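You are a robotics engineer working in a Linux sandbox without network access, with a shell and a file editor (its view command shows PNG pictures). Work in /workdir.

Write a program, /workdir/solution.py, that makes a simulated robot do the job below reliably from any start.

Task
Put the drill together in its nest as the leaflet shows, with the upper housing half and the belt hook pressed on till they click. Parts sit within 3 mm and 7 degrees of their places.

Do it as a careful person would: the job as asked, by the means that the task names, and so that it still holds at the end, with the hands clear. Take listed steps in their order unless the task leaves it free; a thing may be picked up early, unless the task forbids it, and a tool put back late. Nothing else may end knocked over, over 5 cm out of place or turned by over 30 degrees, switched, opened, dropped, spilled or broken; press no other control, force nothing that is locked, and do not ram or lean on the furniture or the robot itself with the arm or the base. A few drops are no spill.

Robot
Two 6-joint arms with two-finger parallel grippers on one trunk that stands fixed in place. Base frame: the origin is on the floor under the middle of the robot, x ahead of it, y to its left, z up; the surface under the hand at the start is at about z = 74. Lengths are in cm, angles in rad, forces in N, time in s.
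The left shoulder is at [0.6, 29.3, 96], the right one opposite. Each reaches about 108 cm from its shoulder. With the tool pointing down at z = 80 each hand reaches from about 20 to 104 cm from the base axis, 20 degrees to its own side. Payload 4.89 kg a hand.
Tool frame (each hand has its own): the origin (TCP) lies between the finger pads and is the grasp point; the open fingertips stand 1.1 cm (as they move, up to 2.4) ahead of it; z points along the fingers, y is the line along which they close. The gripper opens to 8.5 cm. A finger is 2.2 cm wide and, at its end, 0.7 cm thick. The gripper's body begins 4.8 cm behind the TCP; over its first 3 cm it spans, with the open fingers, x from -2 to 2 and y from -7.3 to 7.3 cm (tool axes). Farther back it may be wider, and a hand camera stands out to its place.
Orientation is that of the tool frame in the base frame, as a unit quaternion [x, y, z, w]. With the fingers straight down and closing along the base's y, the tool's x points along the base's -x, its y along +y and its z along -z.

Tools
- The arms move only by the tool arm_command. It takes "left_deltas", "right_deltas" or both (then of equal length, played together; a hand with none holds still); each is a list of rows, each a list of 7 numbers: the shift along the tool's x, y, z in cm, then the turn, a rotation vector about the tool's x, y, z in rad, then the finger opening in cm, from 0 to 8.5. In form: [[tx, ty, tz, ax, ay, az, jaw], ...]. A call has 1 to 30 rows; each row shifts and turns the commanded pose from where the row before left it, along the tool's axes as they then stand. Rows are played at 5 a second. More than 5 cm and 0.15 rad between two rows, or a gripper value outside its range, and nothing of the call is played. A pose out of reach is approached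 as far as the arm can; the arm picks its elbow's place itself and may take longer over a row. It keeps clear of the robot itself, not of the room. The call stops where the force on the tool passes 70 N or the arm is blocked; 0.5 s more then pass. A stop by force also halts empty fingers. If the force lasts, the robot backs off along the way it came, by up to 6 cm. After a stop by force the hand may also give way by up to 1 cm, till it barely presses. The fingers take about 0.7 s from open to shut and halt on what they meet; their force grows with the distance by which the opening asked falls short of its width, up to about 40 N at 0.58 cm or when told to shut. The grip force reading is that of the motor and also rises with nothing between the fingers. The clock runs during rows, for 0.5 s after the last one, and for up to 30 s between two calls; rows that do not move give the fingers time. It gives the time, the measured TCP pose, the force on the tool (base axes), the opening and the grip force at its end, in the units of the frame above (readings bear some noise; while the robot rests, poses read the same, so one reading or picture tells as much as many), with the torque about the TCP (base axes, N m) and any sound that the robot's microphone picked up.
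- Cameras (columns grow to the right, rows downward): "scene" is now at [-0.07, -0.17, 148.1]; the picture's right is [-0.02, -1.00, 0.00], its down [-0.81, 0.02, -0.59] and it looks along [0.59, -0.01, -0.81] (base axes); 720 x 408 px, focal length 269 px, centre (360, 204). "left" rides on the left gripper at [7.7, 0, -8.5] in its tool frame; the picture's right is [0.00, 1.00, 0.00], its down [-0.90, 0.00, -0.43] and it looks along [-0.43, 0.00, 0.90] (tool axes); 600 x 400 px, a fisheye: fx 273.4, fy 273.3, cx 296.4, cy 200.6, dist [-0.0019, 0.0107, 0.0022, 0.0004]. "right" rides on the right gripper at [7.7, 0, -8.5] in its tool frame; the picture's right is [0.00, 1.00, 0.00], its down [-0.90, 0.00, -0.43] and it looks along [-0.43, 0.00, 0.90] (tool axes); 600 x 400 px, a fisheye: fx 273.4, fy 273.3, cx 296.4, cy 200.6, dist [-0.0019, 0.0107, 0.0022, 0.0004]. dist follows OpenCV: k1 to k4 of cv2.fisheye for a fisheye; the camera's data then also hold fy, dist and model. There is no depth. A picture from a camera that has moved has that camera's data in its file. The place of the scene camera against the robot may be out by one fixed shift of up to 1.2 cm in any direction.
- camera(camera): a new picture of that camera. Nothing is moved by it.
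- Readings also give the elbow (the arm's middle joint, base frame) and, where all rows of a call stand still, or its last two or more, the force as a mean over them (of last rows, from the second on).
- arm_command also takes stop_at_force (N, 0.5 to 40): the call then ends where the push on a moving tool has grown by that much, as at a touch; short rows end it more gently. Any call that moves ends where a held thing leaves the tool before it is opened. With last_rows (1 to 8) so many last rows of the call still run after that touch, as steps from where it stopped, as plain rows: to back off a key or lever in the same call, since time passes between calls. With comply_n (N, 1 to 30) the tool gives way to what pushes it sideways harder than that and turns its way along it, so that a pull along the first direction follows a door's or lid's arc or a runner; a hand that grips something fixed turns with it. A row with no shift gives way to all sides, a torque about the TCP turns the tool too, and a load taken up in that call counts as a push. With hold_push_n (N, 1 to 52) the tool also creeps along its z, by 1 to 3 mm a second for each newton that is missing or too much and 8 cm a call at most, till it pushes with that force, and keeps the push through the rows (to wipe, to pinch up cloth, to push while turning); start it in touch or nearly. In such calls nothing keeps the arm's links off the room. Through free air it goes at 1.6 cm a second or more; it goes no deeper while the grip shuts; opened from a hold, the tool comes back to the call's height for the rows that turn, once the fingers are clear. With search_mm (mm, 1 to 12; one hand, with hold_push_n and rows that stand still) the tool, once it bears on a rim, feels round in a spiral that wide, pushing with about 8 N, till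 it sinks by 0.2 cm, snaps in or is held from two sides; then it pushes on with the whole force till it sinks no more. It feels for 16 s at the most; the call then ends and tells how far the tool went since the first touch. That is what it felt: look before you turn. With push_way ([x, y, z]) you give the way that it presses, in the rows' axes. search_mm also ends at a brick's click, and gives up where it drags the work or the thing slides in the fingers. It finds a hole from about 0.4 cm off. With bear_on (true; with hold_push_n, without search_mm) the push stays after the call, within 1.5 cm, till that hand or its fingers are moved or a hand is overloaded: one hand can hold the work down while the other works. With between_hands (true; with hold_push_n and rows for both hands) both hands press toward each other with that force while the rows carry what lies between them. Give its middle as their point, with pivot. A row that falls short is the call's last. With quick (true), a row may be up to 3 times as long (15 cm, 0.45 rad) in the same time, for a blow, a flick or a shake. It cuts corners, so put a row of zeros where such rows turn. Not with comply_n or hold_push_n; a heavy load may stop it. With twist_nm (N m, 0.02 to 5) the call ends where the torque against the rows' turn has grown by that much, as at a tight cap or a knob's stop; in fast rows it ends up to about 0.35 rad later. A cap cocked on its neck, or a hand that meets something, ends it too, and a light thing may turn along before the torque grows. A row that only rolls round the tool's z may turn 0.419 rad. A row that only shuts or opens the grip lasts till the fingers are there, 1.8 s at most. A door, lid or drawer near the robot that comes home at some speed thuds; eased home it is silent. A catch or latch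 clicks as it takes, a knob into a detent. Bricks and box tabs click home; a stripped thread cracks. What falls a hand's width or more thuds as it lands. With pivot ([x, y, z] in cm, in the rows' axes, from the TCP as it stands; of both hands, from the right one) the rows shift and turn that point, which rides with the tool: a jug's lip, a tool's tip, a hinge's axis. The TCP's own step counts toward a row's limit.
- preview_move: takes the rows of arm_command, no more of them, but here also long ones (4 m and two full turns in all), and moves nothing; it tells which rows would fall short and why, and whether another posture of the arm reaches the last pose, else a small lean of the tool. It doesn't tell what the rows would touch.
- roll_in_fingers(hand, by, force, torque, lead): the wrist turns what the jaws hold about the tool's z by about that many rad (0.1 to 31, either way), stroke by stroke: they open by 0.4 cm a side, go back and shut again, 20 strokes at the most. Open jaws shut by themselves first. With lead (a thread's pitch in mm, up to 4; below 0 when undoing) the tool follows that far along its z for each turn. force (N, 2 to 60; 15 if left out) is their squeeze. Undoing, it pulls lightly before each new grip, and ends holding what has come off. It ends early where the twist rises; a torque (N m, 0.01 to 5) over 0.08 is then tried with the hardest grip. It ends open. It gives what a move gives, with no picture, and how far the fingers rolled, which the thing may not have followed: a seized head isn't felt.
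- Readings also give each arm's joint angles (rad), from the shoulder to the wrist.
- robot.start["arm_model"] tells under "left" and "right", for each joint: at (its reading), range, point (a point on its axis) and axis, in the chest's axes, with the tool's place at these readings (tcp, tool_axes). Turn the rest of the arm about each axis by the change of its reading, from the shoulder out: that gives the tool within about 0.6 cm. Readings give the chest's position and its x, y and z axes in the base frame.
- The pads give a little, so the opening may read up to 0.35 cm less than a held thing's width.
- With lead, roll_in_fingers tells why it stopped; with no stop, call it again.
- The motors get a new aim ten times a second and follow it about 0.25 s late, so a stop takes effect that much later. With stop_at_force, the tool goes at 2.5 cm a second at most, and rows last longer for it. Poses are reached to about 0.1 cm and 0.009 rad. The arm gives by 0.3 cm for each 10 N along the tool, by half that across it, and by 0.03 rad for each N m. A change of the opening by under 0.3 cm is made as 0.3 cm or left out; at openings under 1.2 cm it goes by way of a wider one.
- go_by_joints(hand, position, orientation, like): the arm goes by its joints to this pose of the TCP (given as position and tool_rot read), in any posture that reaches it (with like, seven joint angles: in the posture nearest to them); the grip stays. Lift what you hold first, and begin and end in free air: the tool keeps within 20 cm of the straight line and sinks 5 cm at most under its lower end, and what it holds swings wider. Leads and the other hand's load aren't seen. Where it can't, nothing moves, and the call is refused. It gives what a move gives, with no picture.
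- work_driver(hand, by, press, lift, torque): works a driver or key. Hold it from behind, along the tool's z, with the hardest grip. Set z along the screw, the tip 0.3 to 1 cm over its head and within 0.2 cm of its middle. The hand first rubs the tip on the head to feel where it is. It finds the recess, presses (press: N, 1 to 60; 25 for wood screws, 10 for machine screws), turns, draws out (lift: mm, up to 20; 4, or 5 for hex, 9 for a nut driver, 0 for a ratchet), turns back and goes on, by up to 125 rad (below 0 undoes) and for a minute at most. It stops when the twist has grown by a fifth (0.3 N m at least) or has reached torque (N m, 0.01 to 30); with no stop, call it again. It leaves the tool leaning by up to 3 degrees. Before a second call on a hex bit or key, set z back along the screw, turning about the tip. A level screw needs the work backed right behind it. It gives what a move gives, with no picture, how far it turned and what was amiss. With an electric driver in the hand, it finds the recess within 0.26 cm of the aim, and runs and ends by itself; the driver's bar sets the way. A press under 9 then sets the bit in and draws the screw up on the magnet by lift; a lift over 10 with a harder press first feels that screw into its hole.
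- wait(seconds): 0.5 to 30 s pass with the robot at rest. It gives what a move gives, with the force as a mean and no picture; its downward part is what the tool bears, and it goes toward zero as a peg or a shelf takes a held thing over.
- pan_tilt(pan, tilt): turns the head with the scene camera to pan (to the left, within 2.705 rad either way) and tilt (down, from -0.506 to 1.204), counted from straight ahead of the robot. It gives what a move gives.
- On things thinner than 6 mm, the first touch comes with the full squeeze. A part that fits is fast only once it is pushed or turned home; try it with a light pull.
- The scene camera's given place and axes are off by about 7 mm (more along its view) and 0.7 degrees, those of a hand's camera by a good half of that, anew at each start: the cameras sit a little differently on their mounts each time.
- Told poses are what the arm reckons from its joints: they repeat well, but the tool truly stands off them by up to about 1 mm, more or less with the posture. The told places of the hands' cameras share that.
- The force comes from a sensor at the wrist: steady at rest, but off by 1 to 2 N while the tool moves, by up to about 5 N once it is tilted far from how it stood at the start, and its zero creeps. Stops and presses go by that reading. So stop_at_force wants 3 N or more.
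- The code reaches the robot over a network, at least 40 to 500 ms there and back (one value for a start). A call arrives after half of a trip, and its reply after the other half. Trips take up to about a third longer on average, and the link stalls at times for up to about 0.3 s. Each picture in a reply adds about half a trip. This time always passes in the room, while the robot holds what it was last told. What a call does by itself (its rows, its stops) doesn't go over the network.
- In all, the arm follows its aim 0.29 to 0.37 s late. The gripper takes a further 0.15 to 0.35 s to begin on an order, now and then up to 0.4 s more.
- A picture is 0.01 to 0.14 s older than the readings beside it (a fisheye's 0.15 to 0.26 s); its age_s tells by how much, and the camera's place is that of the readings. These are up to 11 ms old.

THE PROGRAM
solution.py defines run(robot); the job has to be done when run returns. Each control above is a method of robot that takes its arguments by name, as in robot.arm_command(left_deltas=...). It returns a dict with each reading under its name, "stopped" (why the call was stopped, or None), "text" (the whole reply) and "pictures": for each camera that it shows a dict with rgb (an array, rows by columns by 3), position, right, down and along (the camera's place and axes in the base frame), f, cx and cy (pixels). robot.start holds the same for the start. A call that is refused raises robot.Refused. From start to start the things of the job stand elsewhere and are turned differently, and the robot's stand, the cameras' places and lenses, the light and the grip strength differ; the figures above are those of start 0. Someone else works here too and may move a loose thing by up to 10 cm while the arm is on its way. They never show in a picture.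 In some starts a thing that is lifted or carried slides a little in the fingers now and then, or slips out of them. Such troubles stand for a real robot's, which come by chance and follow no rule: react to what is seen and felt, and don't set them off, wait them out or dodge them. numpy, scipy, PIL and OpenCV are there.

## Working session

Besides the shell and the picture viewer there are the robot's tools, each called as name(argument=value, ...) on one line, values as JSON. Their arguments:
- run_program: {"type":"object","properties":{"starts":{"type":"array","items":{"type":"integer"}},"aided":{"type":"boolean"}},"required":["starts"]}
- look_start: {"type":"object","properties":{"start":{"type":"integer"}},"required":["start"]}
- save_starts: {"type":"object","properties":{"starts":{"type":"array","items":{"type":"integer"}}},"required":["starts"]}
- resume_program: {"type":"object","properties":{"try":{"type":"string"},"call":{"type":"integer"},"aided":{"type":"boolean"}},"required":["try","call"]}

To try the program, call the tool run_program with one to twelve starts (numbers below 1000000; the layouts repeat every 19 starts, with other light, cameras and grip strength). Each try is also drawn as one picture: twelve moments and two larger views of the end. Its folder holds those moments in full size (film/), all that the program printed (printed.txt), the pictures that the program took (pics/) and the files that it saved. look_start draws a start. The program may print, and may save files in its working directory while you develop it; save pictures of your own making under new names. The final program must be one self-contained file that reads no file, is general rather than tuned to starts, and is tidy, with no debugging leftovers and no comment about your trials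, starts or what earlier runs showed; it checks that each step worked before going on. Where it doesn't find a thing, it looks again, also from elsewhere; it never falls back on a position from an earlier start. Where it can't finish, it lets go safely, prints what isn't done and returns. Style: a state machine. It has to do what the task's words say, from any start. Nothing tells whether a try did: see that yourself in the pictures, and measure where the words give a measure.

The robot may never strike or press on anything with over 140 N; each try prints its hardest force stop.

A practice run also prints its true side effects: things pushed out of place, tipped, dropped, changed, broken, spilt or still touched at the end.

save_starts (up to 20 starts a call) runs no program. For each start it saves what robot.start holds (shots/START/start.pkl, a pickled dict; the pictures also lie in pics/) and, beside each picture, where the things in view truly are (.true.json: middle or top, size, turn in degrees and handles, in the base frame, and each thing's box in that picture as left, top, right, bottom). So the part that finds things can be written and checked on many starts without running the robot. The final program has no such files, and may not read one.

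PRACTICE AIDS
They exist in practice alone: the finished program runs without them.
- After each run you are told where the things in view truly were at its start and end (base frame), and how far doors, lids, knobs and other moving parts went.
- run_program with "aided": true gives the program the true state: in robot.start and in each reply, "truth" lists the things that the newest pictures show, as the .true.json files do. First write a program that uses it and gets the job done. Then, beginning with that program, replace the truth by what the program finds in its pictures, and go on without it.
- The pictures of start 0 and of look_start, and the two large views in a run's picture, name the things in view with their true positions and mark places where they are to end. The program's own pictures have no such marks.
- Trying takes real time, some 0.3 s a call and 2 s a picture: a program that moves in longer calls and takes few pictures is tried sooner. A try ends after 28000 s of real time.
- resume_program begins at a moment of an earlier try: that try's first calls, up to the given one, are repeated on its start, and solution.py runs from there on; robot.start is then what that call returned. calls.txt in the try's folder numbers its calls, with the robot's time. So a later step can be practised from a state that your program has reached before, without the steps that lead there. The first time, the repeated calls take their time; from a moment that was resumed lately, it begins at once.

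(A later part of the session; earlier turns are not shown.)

```bash
cd /workdir; ls; ls src dev runs; wc -l src/*.py dev/*.py
```

```text
dev
pics
runs
shots
solution.py
src
start0
v
dev:
ba.py
build.py
e1.py
e2.py
e3.py
e4.py
e5.py
e6.py
e7.py
geo.py
lib.py
m_drive.py
m_fing.py
m_hook.py
m_house.py
m_nest.py
m_small.py
m_upper.py
meas.py
mont.py
survey.py
sweep.py
t1.py
x_base.py

runs:
002_start1
003_start0
004_start0
005_start2
006_start0
007_start12
007_start6
007_start8
008_start0
009_start0
010_start0
010_start4
011_start1
011_start10
011_start2
011_start3
011_start5
011_start6
011_start7
011_start8
011_start9
012_start11
012_start12
012_start13
012_start14
012_start15
012_start16
012_start17
012_start18

src:
a_geometry.py
b_models.py
c_vision.py
e_arms.py
  283 src/a_geometry.py
  192 src/b_models.py
  223 src/c_vision.py
  181 src/e_arms.py
   55 dev/ba.py
    5 dev/build.py
   12 dev/e1.py
   16 dev/e2.py
   31 dev/e3.py
   28 dev/e4.py
   40 dev/e5.py
   36 dev/e6.py
   19 dev/e7.py
   27 dev/geo.py
   71 dev/lib.py
   15 dev/m_drive.py
   21 dev/m_fing.py
   11 dev/m_hook.py
   23 dev/m_house.py
   21 dev/m_nest.py
   46 dev/m_small.py
   26 dev/m_upper.py
   56 dev/meas.py
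   13 dev/mont.py
   10 dev/survey.py
   27 dev/sweep.py
    3 dev/t1.py
   51 dev/x_base.py
 1542 total
```

```bash
cd /workdir; cat src/a_geometry.py
```

```text
import functools
import itertools

import cv2
import numpy as np
from scipy.spatial.transform import Rotation

# ----------------------------------------------------------------------------
# Geometry. Lengths are in cm; a pose is a 4 x 4 matrix.
# ----------------------------------------------------------------------------

UP = np.array([0.0, 0.0, 1.0])


def unit(v):
    v = np.asarray(v, float)
    return v / (np.linalg.norm(v, axis=-1, keepdims=True) + 1e-12)


def pose_of(position=(0, 0, 0), rotation=None):
    pose = np.eye(4)
    pose[:3, 3] = position
    if rotation is not None:
        pose[:3, :3] = rotation
    return pose


def shift(x=0.0, y=0.0, z=0.0):
    return pose_of((x, y, z))


def turn(axis, degrees):
    """The turn about a coordinate axis ("x", "y" or "z") as a pose."""
    i = "xyz".index(axis)
    j, k = (i + 1) % 3, (i + 2) % 3
    cos, sin = np.cos(np.radians(degrees)), np.sin(np.radians(degrees))
    pose = np.eye(4)
    pose[j, j], pose[j, k], pose[k, j], pose[k, k] = cos, -sin, sin, cos
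    return pose


def spin(vector):
    return Rotation.from_rotvec(vector).as_matrix()


def inverse(pose):
    return np.linalg.inv(pose)


def carry(pose, points):
    """The points moved by a pose, or by each of a stack of poses."""
    points = np.asarray(points, float)
    if pose.ndim == 2:
        return points @ pose[:3, :3].T + pose[:3, 3]
    return points @ pose[:, :3, :3].transpose(0, 2, 1) + pose[:, None, :3, 3]


def nudged(pose, step):
    """The pose shifted by step[:3] and turned about its origin by step[3:]."""
    return pose_of(pose[:3, 3] + step[:3], spin(step[3:]) @ pose[:3, :3])


def step_between(old, new):
    """The step that nudges one pose into another."""
    change = Rotation.from_matrix(new[:3, :3] @ old[:3, :3].T)
    return np.r_[new[:3, 3] - old[:3, 3], change.as_rotvec()]


def apart(a, b):
    """The distance and the angle in degrees between two poses."""
    step = step_between(a, b)
    return np.linalg.norm(step[:3]), np.degrees(np.linalg.norm(step[3:]))


def between(a, b, count):
    """Evenly spaced poses from a to b, without a."""
    step = step_between(a, b)
    return [nudged(a, step * (i + 1) / count) for i in range(count)]


def heading(vector):
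    return np.degrees(np.arctan2(vector[1], vector[0]))


def leeway(xy, z, tilt, yaw):
    """Standard deviations of a step, with the angles given in degrees."""
    return np.r_[xy, xy, z, np.radians([tilt, tilt, yaw])]


# ----------------------------------------------------------------------------
# Shapes: unions of convex solids, with the edges and colours that they show.
# ----------------------------------------------------------------------------

class Solid:
    """A convex solid between two rings of corners."""

    def __init__(self, low, high, colour, smooth=False, shown=True, rings=(True, True)):
        low, high = np.array(low, float), np.array(high, float)
        self.colour, self.shown = colour, shown
        self.corners = np.vstack([low, high])
        count = len(low)
        self.faces = [low, high] + [
            np.array([low[i - 1], low[i], high[i], high[i - 1]]) for i in range(count)]
        middle = self.corners.mean(0)
        normals = unit([np.cross(f, np.roll(f, -1, 0)).sum(0) for f in self.faces])
        centres = np.array([f.mean(0) for f in self.faces])
        self.normals = normals * np.sign(((centres - middle) * normals).sum(1))[:, None]
        self.offsets = (centres * self.normals).sum(1)
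        self.edges = []
        for i in range(count):
            side, beside = self.normals[2 + i], self.normals[2 + (i + 1) % count]
            self.edges.append((low[i], high[i], side, beside, smooth))
            self.edges += [(ring[i - 1], ring[i], self.normals[end], side, False)
                           for end, ring in enumerate((low, high)) if rings[end]]


def prism(outline, start, end, colour, axis=2, **kind):
    """A convex outline drawn out along a coordinate axis."""
    outline = np.array(outline, float)
    return Solid(np.insert(outline, axis, start, 1), np.insert(outline, axis, end, 1),
                 colour, **kind)


def rectangle(xs, ys):
    return [(xs[0], ys[0]), (xs[1], ys[0]), (xs[1], ys[1]), (xs[0], ys[1])]


def box(xs, ys, zs, colour, **kind):
    return prism(rectangle(xs, ys), *zs, colour, **kind)


def about(half, middle=0.0):
    return middle - half, middle + half


def circle(radius, middle=(0, 0), count=16):
    angles = (np.arange(count) + 0.5) * 2 * np.pi / count
    return np.c_[np.cos(angles), np.sin(angles)] * radius + middle


def cone(xs, radii, colour, middle=(0, 0), **kind):
    """A round piece along the x axis."""
    rings = [np.insert(circle(r, middle, 24), 0, x, 1) for x, r in zip(xs, radii)]
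    return Solid(*rings, colour, smooth=True, **kind)


def line(points, z=None, closed=False, facing=UP):
    """Edges along a line that is seen from one side."""
    points = np.array(points, float)
    if z is not None:
        points = np.insert(points, 2, z, 1)
    facing = np.array(facing, float)
    ends = np.roll(points, -1, 0)
    pairs = list(zip(points, ends))[:None if closed else -1]
    return [(a, b, facing, facing, False) for a, b in pairs]


def strip(points, width, z):
    """The two edges of a wall's top, from its middle line."""
    points = np.array(points, float)
    normals = unit(np.diff(points, axis=0))[:, ::-1] * [1, -1]
    before, after = np.vstack([normals[:1], normals]), np.vstack([normals, normals[-1:]])
    mitres = (before + after) / (1 + (before * after).sum(1, keepdims=True))
    return line(points + mitres * width / 2, z) + line(points - mitres * width / 2, z)


def frame(xs, ys, width, z):
    """The edges of the top of a rectangular wall, from its inside."""
    outer = rectangle(np.add(xs, (-width, width)), np.add(ys, (-width, width)))
    return line(rectangle(xs, ys), z, True) + line(outer, z, True)


def loft(axis, stations, power, colours, seams=(), base=0.0, **kind):
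    """A shell over the plane z = base, through arches given as (place along the axis,
    from, to, height). Only the arches named in seams show as edges."""
    angles = np.linspace(0, np.pi, 11)
    across = np.sign(np.cos(angles)) * abs(np.cos(angles)) ** (2 / power)
    rise = abs(np.sin(angles)) ** (2 / power)
    arches = [np.insert(np.c_[(a + b + (b - a) * across) / 2, base + height * rise], axis, place, 1)
              for place, a, b, height in stations]
    return [Solid(arches[i], arches[i + 1], colour, smooth=True,
                  rings=(i in seams, i + 1 in seams and i + 2 == len(arches)), **kind)
            for i, colour in enumerate(colours)]


class Shape:
    """Solids and further lines, sampled into edge points and surface points."""

    def __init__(self, solids, lines=(), spacing=0.2, patch=None):
        self.solids = solids
        most = max(len(s.offsets) for s in solids)
        self.planes = np.zeros((len(solids), most, 4))
        self.planes[:, :, 3] = -1e3
        for planes, solid in zip(self.planes, solids):
            planes[:len(solid.offsets)] = np.c_[solid.normals, -solid.offsets]
        self.corners = np.vstack([s.corners for s in solids])
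        self.low, self.high = self.corners.min(0), self.corners.max(0)
        self.radius = np.linalg.norm(self.corners, axis=1).max()
        self.colours = sorted({s.colour for s in solids})
        self._sample_edges(lines, spacing)
        self._sample_surface(patch or 1.5 * spacing)
        self.probes = np.vstack([self.corners, self.points, self.skin])

    def depths(self, points):
        """How far each point is outside each solid (below 0: inside)."""
        flat = self.planes.reshape(-1, 4)
        heights = points @ flat[:, :3].T + flat[:, 3]
        return heights.reshape(len(points), *self.planes.shape[:2]).max(2)

    def gap_to(self, points, most):
        """How near the nearest of the points is, up to `most`."""
        near = points[((points > self.low - most) & (points < self.high + most)).all(1)]
        return min(self.depths(near).min(), most) if len(near) else most

    def _sample_edges(self, lines, spacing):
        edges = [(*e, i) for i, s in enumerate(self.solids) if s.shown for e in s.edges]
        edges += [(*e, -1) for e in lines]
        starts, ends, first, second, smooth, owner = map(np.array, zip(*edges))
        self.segments = np.stack([starts, ends], 1)
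        lengths = np.linalg.norm(ends - starts, axis=1)
        counts = np.round(lengths / spacing).astype(int).clip(1)
        index = np.repeat(np.arange(len(edges)), counts)
        share = np.concatenate([(np.arange(n) + 0.5) / n for n in counts])
        points = starts[index] + share[:, None] * (ends - starts)[index]
        bare = self.depths(points + 0.02 * unit(first + second)[index]).min(1) > 0
        keep = (bare | (owner[index] < 0)) & (lengths[index] > 0.12)
        self.index, self.share, self.points = index[keep], share[keep], points[keep]
        self.tangents = unit(ends - starts)[self.index]
        self.first, self.second = first[self.index], second[self.index]
        self.smooth, self.owner = smooth[self.index], owner[self.index]

    def _sample_surface(self, patch):
        rows = []
        for solid in self.solids:
            for face, normal in zip(solid.faces, solid.normals):
                sides = np.roll(face, -1, 0) - face
                along = unit(sides[np.linalg.norm(sides, axis=1).argmax()])
                axes = np.array([along, np.cross(normal, along)])
                flat = (face - face[0]) @ axes.T
                low, size = flat.min(0), np.ptp(flat, axis=0)
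                counts = np.round(size / patch).astype(int).clip(1)
                cells = np.indices(counts).reshape(2, -1).T + 0.5
                points = face[0] + (low + cells * size / counts) @ axes
                within = (points @ solid.normals.T - solid.offsets).max(1) < 0.01
                rows += [(*p, *normal, size.prod() / counts.prod(),
                          self.colours.index(solid.colour)) for p in points[within]]
        rows = np.array(rows)
        rows = rows[self.depths(rows[:, :3] + 0.005 * rows[:, 3:6]).min(1) > 0]
        self.skin, self.skin_normals = rows[:, :3], rows[:, 3:6]
        self.skin_areas, self.skin_colours = rows[:, 6], rows[:, 7].astype(int)

    def hides(self, points, eye, margin=0.0):
        """Which points a solid hides from the eye, all in the shape's frame."""
        if not len(points):
            return np.zeros(0, bool)
        flat = self.planes.reshape(-1, 4).astype(np.float32)
        near = points.astype(np.float32) @ flat[:, :3].T + (flat[:, 3] + 0.015 - margin)
        far = np.float32(eye) @ flat[:, :3].T + (flat[:, 3] + 0.015 - margin)
        slope = near - far
        crossing = near / np.where(abs(slope) < 1e-6, 1e-6, slope)
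        size = (len(points), *self.planes.shape[:2])
        enter = np.where(near > 0, np.where(far > 0, 2, crossing), 0).reshape(size).max(2)
        leave = np.where(far > 0, crossing, 1).reshape(size).min(2)
        return (enter < leave).any(1)

    def edges_seen(self, eye):
        """The indices of the edge points that show from the eye."""
        sight = unit(eye - self.points)
        a, b = (sight * self.first).sum(1), (sight * self.second).sum(1)
        seen = np.flatnonzero(np.where(self.smooth, a * b < 0, np.maximum(a, b) > 0.03))
        solid = self.owner[seen] >= 0
        hidden = np.zeros(len(seen), bool)
        hidden[solid] = self.hides(self.points[seen[solid]], eye)
        hidden[~solid] = self.hides(self.points[seen[~solid]], eye, -0.12)
        return seen[~hidden]

    def skin_seen(self, eye):
        """The surface points that show from the eye: indices and apparent areas."""
        facing = (unit(eye - self.skin) * self.skin_normals).sum(1)
        seen = np.flatnonzero(facing > 0.1)
        seen = seen[~self.hides(self.skin[seen] + 0.01 * self.skin_normals[seen], eye)]
        return seen, facing[seen] * self.skin_areas[seen]
```

```bash
cd /workdir; cat src/b_models.py
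```

```text
# ----------------------------------------------------------------------------
# Models of the hand, the fixtures and the parts.
# ----------------------------------------------------------------------------

def finger_reach(opening):
    """How far the fingertips stand ahead of the TCP; they swing out as they close."""
    return np.sqrt(5.715 ** 2 - (opening / 2 - 0.6) ** 2) - 3.28


def hand_solids(opening):
    half, tip = opening / 2, finger_reach(opening)
    solids = [prism([(-3.4, -12), (-4.2, -7.5), (-2.2, -4.7), (2.2, -4.7), (4.2, -7.5), (3.4, -12)],
                    -2.1, 2.1, "black", axis=0)]
    for s in (-1, 1):
        solids += [
            box(about(1.1), sorted((s * half, s * (half + 0.7))), (tip - 3.75, tip), "black"),
            prism([(s * (half + 0.7), tip - 0.5), (s * (half + 1.35), tip - 0.7),
                   (s * (half + 1.5), tip - 3.75), (s * (half + 0.7), tip - 3.75)], -0.8, 0.8, "black", axis=0),
            prism([(s * (half + 0.2), tip - 3.7), (s * (half + 1.4), tip - 3.4), (s * 2.2, -7.2),
                   (s * 0.7, -7.2)], -2, 2, "black", axis=0),
            prism([(s * (half + 1.0), tip - 3.7), (s * (half + 3.0), tip - 3.8), (s * 7.0, -8),
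                   (s * 5.2, -8)], -1.6, 1.6, "black", axis=0)]
    return solids


@functools.lru_cache(maxsize=None)
def hand_shape(opening):
    """The gripper with its camera and wrist, for keeping clear of things."""
    bulk = [prism(circle(4.2, count=8), -30, -9.5, "black"),
            box((3, 9.8), about(1.5), (-11.8, -8.2), "black"),
            box((-5.6, -3), about(1.8), (-12, -8.4), "black")]
    return Shape(hand_solids(opening) + bulk, spacing=0.5, patch=2.5)


def leaflet_shape():
    return Shape([prism([(-9.65, 0), (9.65, 0), (3.8, 26.5)], -21, 21, "white", axis=0)],
                 spacing=1.0, patch=2.0)


def post(axis, face, side, middle, half):
    """A post of the nest: its chamfered face stands at `face`, its back towards `side`."""
    outline = [(face, 0.7), (face, 4.57), (face + 0.4 * side, 5.18),
               (face + 0.81 * side, 5.18), (face + 0.81 * side, 0.7)]
    return prism(outline, *about(half, middle), "cream", axis=axis)


def walls(xs, ys, top, width=0.22):
    """The four walls of a pocket on the tray, from its inside."""
    wide = np.add(xs, (-width, width))
    sides = [(wide, (ys[0] - width, ys[0])), (wide, (ys[1], ys[1] + width)),
             ((wide[0], xs[0]), ys), ((xs[1], wide[1]), ys)]
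    return [box(*side, (0.5, top), "cream") for side in sides]


def saddle(xs, middle, radius, axis_height, floor):
    """A half ring on a block, which bears the drive unit."""
    angles = np.radians(np.linspace(-172, -8, 6))
    ring = np.c_[np.cos(angles), np.sin(angles)]
    inner, outer = (ring * r + (middle, axis_height) for r in (radius, radius + 0.8))
    pieces = [prism([inner[i], inner[i + 1], outer[i + 1], outer[i]], *xs, "cream", axis=0)
              for i in range(5)]
    return pieces + [box(xs, about(2.25, middle), (floor, axis_height - radius), "cream")]


def fixture_shape():
    """The nest, the tray and the cradle, which are bolted down together."""
    plates = [((-9.2, 15.19), (-11.29, 12.32), 0.7, "plate"),
              ((18, 44.96), (-10.68, -0.3), 0.52, "cream"),
              ((19.69, 41.27), (3.92, 11.1), 0.52, "cream")]
    solids = [box(xs, ys, (0, top), colour) for xs, ys, top, colour in plates]
    solids += [box(about(0.35, x), about(0.35, y), (top, top + 0.25), "metal", shown=False)
               for xs, ys, top, _ in plates
               for x, y in rectangle(np.add(xs, (0.8, -0.8)), np.add(ys, (0.8, -0.8)))]
    solids += [post(1, -5.27, -1, -8.52, 0.75), post(1, 3.66, 1, -8.52, 0.75),
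               post(1, -7.08, -1, 7.33, 1.0), post(0, -9.74, -1, -4.1, 0.7),
               post(0, -9.74, -1, 2.49, 0.7), post(0, 10.4, 1, -1.61, 1.0),
               post(0, 4.43, -1, 3.79, 0.61),
               box((-2.61, -0.62), (5.91, 8.7), (0.7, 1.42), "cream"),
               box((3.48, 4.09), (6.15, 8.5), (0.7, 1.69), "cream"),
               box((-22.61, -20.62), (5.91, 8.7), (0, 0.62), "cream"),
               box(about(0.93, 41.47), about(0.63, -7.95), (0.5, 1.9), "cream")]
    solids += saddle((9.8, 11), 7.33, 2.15, 4.8, 0.7)
    solids += saddle((22.3, 23.3), 7.5, 1.95, 3.6, 0.5) + saddle((36.2, 37.2), 7.5, 2.15, 3.6, 0.5)
    for xs, ys in [((20.85, 23.15), (-4.95, -2.0)), ((30.4, 32.62), (-5.5, -1.87)),
                   ((38.05, 41.92), (-3.78, -2.22)), ((26.35, 27.7), (-9.1, -7.45)),
                   ((34.18, 36.82), (-8.62, -7.92))]:
        solids += walls(xs, ys, 1.0)
    return Shape(solids, spacing=0.5, patch=1.0)


BARREL = [(-6.2, 5.15, 8.6, 2.0), (-5.8, 4.27, 9.45, 2.52), (-4.58, 3.95, 9.74, 3.11),
          (-2, 3.86, 9.85, 3.3), (2, 3.9, 9.8, 3.2), (4.5, 4.06, 9.66, 2.95),
          (5.7, 4.24, 9.46, 2.75), (6.2, 4.46, 9.22, 2.42)]
HANDLE = [(4.2, -2.9, 2.45, 2.63), (2.85, -2.47, 1.5, 2.18), (-0.4, -3.2, 1, 2.3),
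          (-3.3, -3.77, 0.22, 2.16), (-5.1, -3.96, 0.22, 2.21), (-6.5, -4.1, 1, 2.82)]
FOOT = [(-6.2, -4.05, 1.7, 2.8), (-7.05, -4.2, 3.6, 3.45), (-8.1, -4.35, 4.41, 4.0),
        (-10.14, -4.35, 4.41, 4.0)]


def lower_half_shape():
    """The open half. Its inside counts as filled up to the rims of the pockets."""
    solids = []
    for axis, stations, power in ((0, BARREL, 2.6), (1, HANDLE, 2.55), (1, FOOT, 6.2)):
        below = [(place, a, b, 0.4 - height) for place, a, b, height in stations]
        solids += loft(axis, below, power, ["orange"] * (len(below) - 1), base=-0.4, shown=False)
    rims = [[(-6.11, 8.56), (-5.71, 9.32), (-4.6, 9.6), (-2, 9.71), (0.4, 9.72)],
            [(3.2, 9.58), (4.5, 9.52), (5.7, 9.33), (6.15, 9.11)],
            [(6.15, 4.57), (5.7, 4.37), (4.5, 4.2), (0.45, 4)],
            [(-2, 3.99), (-4.51, 4.08), (-5.72, 4.38), (-6.12, 5.09)],
            [(-2.67, 3.85), (-2.33, 2.84), (-3.3, -1.41), (-3.63, -3.3), (-3.96, -6.4),
             (-4.21, -8.11), (-4.23, -10), (-2.35, -10.02)],
            [(2.1, 3.9), (1.36, 2.84)],
            [(1.08, 1.45), (0.86, -0.39), (0.08, -3.3), (0.08, -5.12), (0.86, -6.51)],
            [(3.54, -7.16), (4.27, -8.12), (4.28, -10), (2.4, -10.01)]]
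    pockets = [((-1.92, 0.34), (0.21, 3.07)), ((-2.71, -0.56), (-4.55, -0.97)),
               ((-2.45, 1.3), (-9.5, -8.01)), ((2.29, 3.54), (-9.23, -7.67)),
               ((0.6, 3.09), (9.38, 9.89))]
    lines = [e for rim in rims for e in strip(rim, 0.29, 0)]
    lines += [e for xs, ys in pockets for e in frame(xs, ys, 0.15, -0.38)]
    for pin in ((-3.87, 4.58), (-1.78, -5.65), (-3.36, -8.74)):
        solids.append(prism(circle(0.25, pin, 6), -0.4, 0.5, "orange", shown=False))
        lines += line(circle(0.39, pin, 8), 0, True)
    return Shape(solids, lines, spacing=0.25, patch=0.7)


def upper_half_shape():
    solids = loft(0, BARREL, 2.6, ["dark"] * 2 + ["orange"] * 5, seams=(2, 7))
    solids += loft(1, HANDLE, 2.55, ["orange"] + ["dark"] * 3 + ["orange"], seams=(1, 4))
    solids += loft(1, FOOT, 6.2, ["orange"] * 3, seams=(3,))
    solids.append(box((-0.33, 0.54), (-9.31, -8.5), (3.9, 4.55), "orange"))
    stripe = [(2.85, -1.21, 0.2, 2.11), (-0.4, -1.88, -0.36, 2.3), (-3.3, -2.51, -1.05, 2.14),
              (-5.1, -2.62, -1.12, 2.1)]
    solids += loft(1, [(y, a, b, 0.2) for y, a, b, _ in stripe], 9, ["orange"] * 3, base=2.1, shown=False)
    lines = line([(a, y, z) for y, a, _, z in stripe]) + line([(b, y, z) for y, _, b, z in stripe])
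    lines += line(rectangle((-0.88, 2.11), (6.53, 7.41)), 3.28, True)
    lines += line(circle(0.24, (-1.77, -5.64), 6), 2.43, True)
    lines += line(circle(0.24, (-3.38, -8.76), 6), 3.9, True)
    for x in -3.95 + 0.54 * np.arange(4):
        lines += strip([(x, 5.95), (x, 7.8)], 0.22, 3.21)
    return Shape(solids, lines, spacing=0.25, patch=0.7)


def drive_shape():
    pieces = [(-9.6, 1.8, 1.8, "black"), (-8.94, 1.8, 1.8, "metal"), (-7.37, 1.8, 1.8, "metal"),
              (-5.64, 1.8, 1.8, "metal"), (-5.3, 2.25, 2.25, "black"), (-2.78, 2.25, 2.25, "metal"),
              (-1.82, 2.25, 2.25, "black"), (-0.85, 1.79, 1.79, "metal"), (0.97, 2.52, 2.28, "black"),
              (3.3, 2.1, 2.07, "black"), (7.78, 1.6, 0.55, "metal")]
    ends = [piece[0] for piece in pieces[1:]] + [8.95]
    return Shape([cone((x, end), (first, last), colour)
                  for (x, first, last, colour), end in zip(pieces, ends)], spacing=0.4, patch=0.8)


def trigger_shape():
    button = [(1.45, -0.9), (1.96, -0.9), (2.2, -0.66), (2.2, 1.05), (1.96, 1.29), (1.45, 1.29),
              (1.21, 1.05), (1.21, -0.66)]
    return Shape([box((-2.25, -0.22), about(1.32), about(0.93), "black"),
                  box((-1.96, -0.53), (-1.01, 0.4), (0.93, 0.96), "metal"),
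                  box((-0.22, 1.21), (0.19, 0.84), about(0.15), "metal"),
                  prism(button, -0.45, 0.45, "red", smooth=True)], spacing=0.15)


def controller_shape():
    fins = [box(about(0.98), about(0.06, 0.52 * i), (0.1, 0.9), "metal") for i in range(-3, 4)]
    return Shape([box(about(0.98), about(1.7), (-0.9, -0.2), "green"),
                  box(about(0.98), about(1.62), (-0.2, 0.1), "metal")] + fins, spacing=0.2)


def terminal_shape():
    strips = [box(about(0.1, x), about(0.64), about(1.0), "gold") for x in (-1.2, -0.4, 0.4, 1.2)]
    return Shape([box(about(1.77), about(0.63), about(1.37), "blue")] + strips, spacing=0.2)


def lamp_shape():
    return Shape([box(about(0.52), about(0.67), about(0.93), "white"),
                  box(about(0.53), about(0.3), about(0.3), "yellow")], spacing=0.12)


def selector_shape():
    return Shape([box(about(1.17), (-0.45, 0), about(0.87), "ember"),
                  box(about(0.57), (0, 0.45), about(0.3), "ember")], spacing=0.15)


def bar_shape():
    return Shape([box(about(0.52), about(0.32), about(2.77), "green"),
                  box(about(0.73), about(0.45), about(0.55), "green")], spacing=0.2)


def hook_shape():
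    strap = [(-1.38, 0.56), (0.47, 0.56), (1.67, -0.56), (2.07, -0.56), (2.86, 0.08)]
    return Shape([box(about(0.84), (-2.86, -1.38), (-0.7, 0.6), "black")]
                 + [prism([a, b, (b[0], b[1] - 0.1), (a[0], a[1] - 0.1)], -0.71, 0.71, "metal", axis=0)
                    for a, b in zip(strap, strap[1:])], spacing=0.15)
```

```bash
cd /workdir; cat src/c_vision.py src/e_arms.py
```

```text
# ----------------------------------------------------------------------------
# Pictures, and fitting shapes to their edges.
# ----------------------------------------------------------------------------

CAMERA_IN_TOOL = pose_of((7.7, 0, -8.5), np.array(
    [[0, 1, 0], unit([-0.9022, 0, -0.4313]), unit([-0.4313, 0, 0.9022])]).T)
OPPONENT = np.float32([[0.33, 0.34, 0.33], [0.6, -0.6, 0], [0.3, 0.3, -0.6]])


class Mount:
    """Where a hand's camera truly sits, relative to where it is told to be."""

    def __init__(self):
        self.pose = np.eye(4)


class View:
    """One picture of a hand's fisheye camera."""

    def __init__(self, picture, mount, opening):
        self.rgb, self.mount, self.opening = picture["rgb"], mount, opening
        u, _, vt = np.linalg.svd(np.array([picture[k] for k in ("right", "down", "along")]))
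        self.told = pose_of(picture["position"], (u @ vt).T)
        self.tool = self.told @ inverse(CAMERA_IN_TOOL)
        self.focal = np.array([picture["f"], picture.get("fy", picture["f"])])
        self.centre = np.array([picture["cx"], picture["cy"]])
        self.distortion = np.array(picture.get("dist", np.zeros(4)), float)
        self.load = None
        self.cache = {}

    @property
    def camera(self):
        return self.told @ self.mount.pose

    @property
    def eye(self):
        return self.camera[:3, 3]

    def image_of(self, local):
        """The pixels of points given in the camera's frame."""
        off_axis = np.hypot(local[..., 0], local[..., 1]) + 1e-9
        angle = np.arctan2(off_axis, local[..., 2])
        k, square = self.distortion, angle * angle
        bent = angle * (1 + square * (k[0] + square * (k[1] + square * (k[2] + square * k[3]))))
        return local[..., :2] * (bent / off_axis)[..., None] * self.focal + self.centre

    def pixels(self, points):
        return self.image_of(carry(inverse(self.camera), points))

    def rays(self, pixels):
        flat = (np.asarray(pixels, float) - self.centre) / self.focal
        bent = np.linalg.norm(flat, axis=-1, keepdims=True) + 1e-9
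        angle, k = bent, self.distortion
        for _ in range(6):
            square = angle * angle
            angle = bent / (1 + square * (k[0] + square * (k[1] + square * (k[2] + square * k[3]))))
        local = np.concatenate([flat / bent * np.sin(angle), np.cos(angle)], -1)
        return local @ self.camera[:3, :3].T

    @staticmethod
    def sample(image, pixels, blend=cv2.INTER_LINEAR):
        """The image's values at an array of pixels; 0 outside the image."""
        flat = pixels.reshape(-1, 2).astype(np.float32)
        count = len(flat)
        grid = np.zeros((count // 512 + 1, 512, 2), np.float32)
        grid.reshape(-1, 2)[:count] = flat
        values = cv2.remap(image, grid, None, blend)
        return values.reshape(-1, *image.shape[2:])[:count].reshape(pixels.shape[:-1] + image.shape[2:])

    def remembered(self, key, make):
        if key not in self.cache:
            self.cache[key] = make()
        return self.cache[key]

    def lit(self):
        """The mask of pixels within the lens's circle."""
        def make():
            mask = np.zeros(self.rgb.shape[:2], np.uint8)
            cv2.circle(mask, tuple(int(c) for c in self.centre), 296, 1, -1)
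            mask[:2] = mask[-2:] = mask[:, :2] = mask[:, -2:] = 0
            return mask
        return self.remembered("lit", make)

    def outline(self, solids, pose, grow):
        """The mask of pixels that the solids cover."""
        mask = np.zeros(self.rgb.shape[:2], np.uint8)
        for solid in solids:
            ends = np.array([e[:2] for e in solid.edges])
            points = np.concatenate([ends[:, 0] + t * (ends[:, 1] - ends[:, 0]) for t in (0, 0.5, 1)])
            pixels = self.pixels(carry(pose, points)).clip(-2000, 2000)
            cv2.fillConvexPoly(mask, cv2.convexHull(np.int32(pixels * 8)), 1, shift=3)
        return cv2.dilate(mask, np.ones((2 * grow + 1,) * 2, np.uint8))

    def free(self):
        """The mask of pixels that the hand does not cover."""
        def make():
            return self.lit() & (1 - self.outline(hand_solids(self.opening), self.tool, 2))
        return self.remembered(("free", self.mount.pose.round(2).tobytes()), make)

    def gradients(self, blur):
        """The gradients of brightness and of two colour differences, along u and v."""
        def make():
            image = cv2.GaussianBlur(self.rgb.astype(np.float32) @ OPPONENT.T, (0, 0), blur)
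            return [cv2.Scharr(image, -1, *way) / 32 for way in ((1, 0), (0, 1))]
        return self.remembered(("gradients", blur), make)

    def edge_strength(self, pixels, normals, blur):
        """How strong an edge across the given normals is at the pixels."""
        gu, gv = (self.sample(g, pixels) for g in self.gradients(blur))
        nu, nv = normals[..., :1].astype(np.float32), normals[..., 1:].astype(np.float32)
        across, along = gu * nu + gv * nv, gv * nu - gu * nv
        return np.sqrt((across * across - along * along).sum(-1).clip(0))


class Body:
    """A shape at a pose in the base frame, or in the tool frame if it is held."""

    def __init__(self, shape, pose, held=False, name=None):
        self.shape, self.pose, self.held, self.name = shape, np.array(pose), held, name

    def pose_in(self, view):
        return view.tool @ self.pose if self.held else self.pose

    @property
    def position(self):
        return self.pose[:3, 3]


def unhidden(view, points, others):
    """Which points in the base frame none of the other bodies hides in the view."""
    clear = np.ones(len(points), bool)
    eye = view.eye
    sight = unit(points - eye)
    for other in others:
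        pose = other.pose_in(view)
        towards = pose[:3, 3] - eye
        near = clear & (np.linalg.norm(np.cross(sight, towards), axis=1) < other.shape.radius)
        if near.any():
            back = inverse(pose)
            clear[near] = ~other.shape.hides(carry(back, points[near]), carry(back, eye))
    return clear


def edges_in_view(view, body, others=(), mask=None):
    """The indices of the body's edge points that the view shows."""
    pose = body.pose_in(view)
    seen = body.shape.edges_seen(carry(inverse(pose), view.eye))
    points = carry(pose, body.shape.points[seen])
    mask = view.free() if mask is None else mask
    inside = view.sample(mask, view.pixels(points), cv2.INTER_NEAREST) > 0
    seen, points = seen[inside], points[inside]
    return seen[unhidden(view, points, [o for o in others if o is not body])]


def edge_geometry(view, pose, shape, seen):
    """For edge points: their places, pixels, normals in the picture, and the
    gradient in space of their pixel along that normal."""
    points = carry(pose, shape.points[seen])
    moved = view.pixels(points + np.vstack([np.zeros(3), 0.01 * np.eye(3)])[:, None])
    slopes = (moved[1:] - moved[0]) / 0.01
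    tangents = np.einsum("nk,knj->nj", shape.tangents[seen] @ pose[:3, :3].T, slopes)
    normals = unit(tangents)[:, ::-1] * [1, -1]
    return points, moved[0], normals, np.einsum("knj,nj->nk", slopes, normals)


def edge_offsets(view, pixels, normals, reach):
    """How far along each normal the likeliest edge lies, and how sure that is."""
    blur = 0.7 if reach < 5 else 1.2
    step = max(0.5, reach / 12)
    along = np.arange(-reach - step, reach + 1.5 * step, step)
    strength = view.edge_strength(pixels[:, None] + along[:, None] * normals[:, None],
                                  normals[:, None], blur)
    before, middle, after = strength[:, :-2], strength[:, 1:-1], strength[:, 2:]
    peak = (middle >= before) & (middle > after)
    merit = peak * middle / (middle + 12) * np.exp(-(along[1:-1] / reach) ** 2)
    best = merit.argmax(1)
    rows = np.arange(len(best))
    a, b, c = before[rows, best], middle[rows, best], after[rows, best]
    offsets = along[1:-1][best] + step * 0.5 * (a - c) / np.minimum(a - 2 * b + c, -1e-6)
    return offsets, peak[rows, best] * b * b / (b * b + 25)


def fit(views, bodies, leeways, reaches=(4, 3, 2, 2, 1.5), others=(), mounts=(), priors=None):
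    """Move the bodies, and the given camera mounts, till their edges lie on those in
    the views. leeways and priors tell how far each body may be from which pose."""
    priors = priors or [b.pose.copy() for b in bodies]
    spread = np.concatenate(list(leeways) + [leeway(0.6, 0.6, 0.7, 0.7)] * len(mounts))
    stiffness = 1 / np.maximum(spread, 1e-5) ** 2
    seen = {}
    for round_, reach in enumerate(reaches):
        rows, misses, weights = [], [], []
        for (i, body), (j, view) in itertools.product(enumerate(bodies), enumerate(views)):
            if round_ % 3 == 0:
                seen[i, j] = edges_in_view(view, body, list(others) + list(bodies))
            if len(seen[i, j]) < 4:
                continue
            pose = body.pose_in(view)
            points, pixels, normals, slopes = edge_geometry(view, pose, body.shape, seen[i, j])
            offsets, sure = edge_offsets(view, pixels, normals, reach)
            row = np.zeros((len(points), len(spread)))
            frame = view.tool[:3, :3] if body.held else np.eye(3)
            row[:, 6 * i:6 * i + 6] = np.c_[slopes @ frame, np.cross(points - pose[:3, 3], slopes) @ frame]
            if view.mount in mounts:
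                k = 6 * (len(bodies) + list(mounts).index(view.mount))
                frame = view.told[:3, :3]
                row[:, k:k + 6] = -np.c_[slopes @ frame, np.cross(points - view.eye, slopes) @ frame]
            rows.append(row)
            misses.append(offsets)
            weights.append(sure * 0.5)
        if not rows:
            return
        rows, misses, weights = np.vstack(rows), np.concatenate(misses), np.concatenate(weights)
        drift = np.concatenate([step_between(p, b.pose) for p, b in zip(priors, bodies)]
                               + [step_between(np.eye(4), m.pose) for m in mounts])
        step = np.zeros(len(spread))
        for scale in (0.7 * reach, 0.4 * reach, 0.3 * reach):
            weight = weights / (1 + ((misses - rows @ step) / scale) ** 2) ** 2
            step = np.linalg.solve((rows.T * weight) @ rows + np.diag(stiffness),
                                   rows.T @ (weight * misses) - stiffness * drift)
        for thing, change in zip(list(bodies) + list(mounts), step.reshape(-1, 6)):
            thing.pose = nudged(thing.pose, change)

# ----------------------------------------------------------------------------
# The arms: reach, clearance and moves.
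# ----------------------------------------------------------------------------

TABLE = 74.0
CRUISE = TABLE + 7.5    # Nothing that lies or stands loose on the table is higher.
DOWN = pose_of(rotation=np.diag([-1.0, 1.0, -1.0]))
OPEN = 8.5


class Setback(Exception):
    """Something did not go as planned."""


def gap(a, b, most):
    """The clearance between two bodies, up to `most`."""
    if np.linalg.norm(a.position - b.position) > a.shape.radius + b.shape.radius + most:
        return most
    relative = inverse(b.pose) @ a.pose
    most = b.shape.gap_to(carry(relative, a.shape.probes), most)
    return a.shape.gap_to(carry(inverse(relative), b.shape.probes), most)


def clearance(body, obstacles, most):
    """The clearance of a body from the table and the obstacles, up to `most`."""
    least = min(most, carry(body.pose, body.shape.corners)[:, 2].min() - TABLE)
    for obstacle in obstacles:
        if least <= 0:
            break
        least = gap(body, obstacle, least)
    return least


def hand_at(pose, opening):
    return Body(hand_shape(round(opening, 1)), pose)


class Posture:
    """How an arm stands for a pose of its tool, with the elbow up."""

    UPPER, FORE, WRIST, TOOL, OFFSET = 42.5, 39.2, 10.0, 24.2, 13.4

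    def __init__(self, side, pose):
        base = np.array([6.0, 42.0 * side, 96.0])
        wrist = pose[:3, 3] - self.TOOL * pose[:3, 2]
        distance = max(np.linalg.norm((wrist - base)[:2]), self.OFFSET)
        self.pan = heading(wrist - base) + side * np.degrees(np.arcsin(self.OFFSET / distance))
        outward, across = turn("z", self.pan)[:3, :2].T
        link = unit(np.cross(pose[:3, 2], across))
        knuckle = wrist - self.WRIST * link
        span = np.hypot((knuckle - base) @ outward, knuckle[2] - base[2])
        cos = (span ** 2 - self.UPPER ** 2 - self.FORE ** 2) / (2 * self.UPPER * self.FORE)
        self.bend = np.degrees(np.arccos(np.clip(cos, -1, 1)))
        self.roll = np.degrees(np.arctan2(-link @ pose[:3, 1], -link @ pose[:3, 0]))
        self.joints = np.array([wrist, knuckle, knuckle + side * 12.7 * across])
        self.possible = distance > 28 and 16 < self.bend < 150 and abs(self.roll) < 168


class Arm:
    """One arm with its gripper and camera. Poses are those that the camera tells."""

    def __init__(self, robot, name, readings):
        self.robot, self.name, self.readings = robot, name, readings
        self.side = 1 if name == "left" else -1
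        self.mount = Mount()
        self.offset = np.zeros(6)
        self.jaw = OPEN
        self.load = None

    def reading(self, key):
        return np.array(self.readings[f"{self.name}_{key}"], float)

    def told_pose(self):
        return pose_of(self.reading("position"),
                       Rotation.from_quat(self.reading("tool_rot")).as_matrix())

    @property
    def pose(self):
        return nudged(self.told_pose(), self.offset)

    @property
    def width(self):
        return float(np.clip(self.reading("grip_width"), 0, OPEN))

    @property
    def force(self):
        return self.reading("ft_force")

    def view_of(self, picture):
        view = View(picture, self.mount, self.width)
        self.offset = step_between(self.told_pose(), view.tool)
        return view

    def look(self):
        return self.view_of(self.robot.camera(camera=self.name)["pictures"][self.name])

    def posture(self, pose):
        return Posture(self.side, pose)

    def play(self, rows, **options):
        """Play rows of shift and turn; tells why they were stopped, if they were."""
        rows = [[float(v) for v in row] + [float(self.jaw)] for row in rows]
        for first in range(0, len(rows), 30):
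            reply = self.robot.arm_command(**{f"{self.name}_deltas": rows[first:first + 30]}, **options)
            self.readings.update(reply)
            if reply["stopped"]:
                return reply["stopped"]
        return None

    def move(self, *waypoints, stride=4.5, rest=2, **options):
        """Go straight from waypoint to waypoint."""
        rows, here = [], self.pose
        for waypoint in waypoints:
            distance, angle = apart(here, waypoint)
            for pose in between(here, waypoint, int(max(distance / stride, angle / 8)) + 1):
                rows.append(step_between(np.eye(4), inverse(here) @ pose))
                here = pose
        return self.play(rows + [np.zeros(6)] * rest, **options)

    def settle(self, target):
        """Creep up on a target close by. The arm moves in steps of about 1 mm and half
        a degree, so the demands are eased from try to try."""
        for ease in (1.0, 1.2, 1.4, 1.7, 2.0):
            step = step_between(self.pose, target)
            if np.linalg.norm(step[:2]) < 0.04 * ease and abs(step[3:]).max() < 0.004 * ease:
                return
            self.move(nudged(self.pose, 0.7 * step), rest=1)

    def set_jaw(self, opening):
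        self.jaw = float(np.clip(opening, 0, OPEN))
        self.play([np.zeros(6)] * 4)

    def bodies_at(self, pose):
        """The hand and its load at a pose of the tool."""
        bodies = [hand_at(pose, max(self.width, self.jaw))]
        return bodies + ([Body(self.load.shape, pose @ self.load.pose)] if self.load else [])

    def can_be_at(self, pose, obstacles, margin):
        posture = self.posture(pose)
        return (posture.possible
                and all(o.shape.gap_to(carry(inverse(o.pose), posture.joints), 8) >= 8 for o in obstacles)
                and all(clearance(b, obstacles, margin) >= margin for b in self.bodies_at(pose)))

    def lift_needed(self, pose, floor):
        """How far a pose has to rise for hand and load to be above a height."""
        lowest = min(carry(b.pose, b.shape.corners)[:, 2].min() for b in self.bodies_at(pose))
        return max(0.0, floor - lowest)

    def routes(self, start, target):
        """Ways to a target, the shortest first: up, across and down again."""
        for floor in (CRUISE, CRUISE + 5, CRUISE + 11, CRUISE + 21):
            first, last = (shift(z=self.lift_needed(p, floor)) @ p for p in (start, target))
            middle = shift(*(first[:3, 3] + last[:3, 3]) / 2)
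            halves = sum(self.posture(p).roll for p in (first, last)) / 2
            across = [[]]
            for back in (0, 12):
                place = shift(x=-back) @ middle @ DOWN
                place = place @ turn("z", halves - self.posture(place).roll)
                across.append([shift(z=self.lift_needed(place, floor)) @ place])
            for via in across:
                yield [first, *via, last, target]

    def route_to(self, target, obstacles):
        start = self.pose
        for route in self.routes(start, target):
            poses = [route[0]]
            for a, b in zip(route[:-2], route[1:-1]):
                distance, angle = apart(a, b)
                poses += between(a, b, int(max(distance / 2.5, angle / 12)) + 1)
            rolls = [self.posture(p).roll for p in poses]
            if abs(np.diff(rolls)).max() < 60 and all(self.can_be_at(p, obstacles, 0.8) for p in poses[1:]):
                return route
        return None

    def travel(self, target, obstacles):
        route = self.route_to(target, obstacles)
        if route is None:
            raise Setback(f"the {self.name} arm has no free way")
        stopped = self.move(*route)
        if stopped or apart(self.pose, target)[0] > 1.0:
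            raise Setback(f"the {self.name} arm did not arrive: {stopped}")
```

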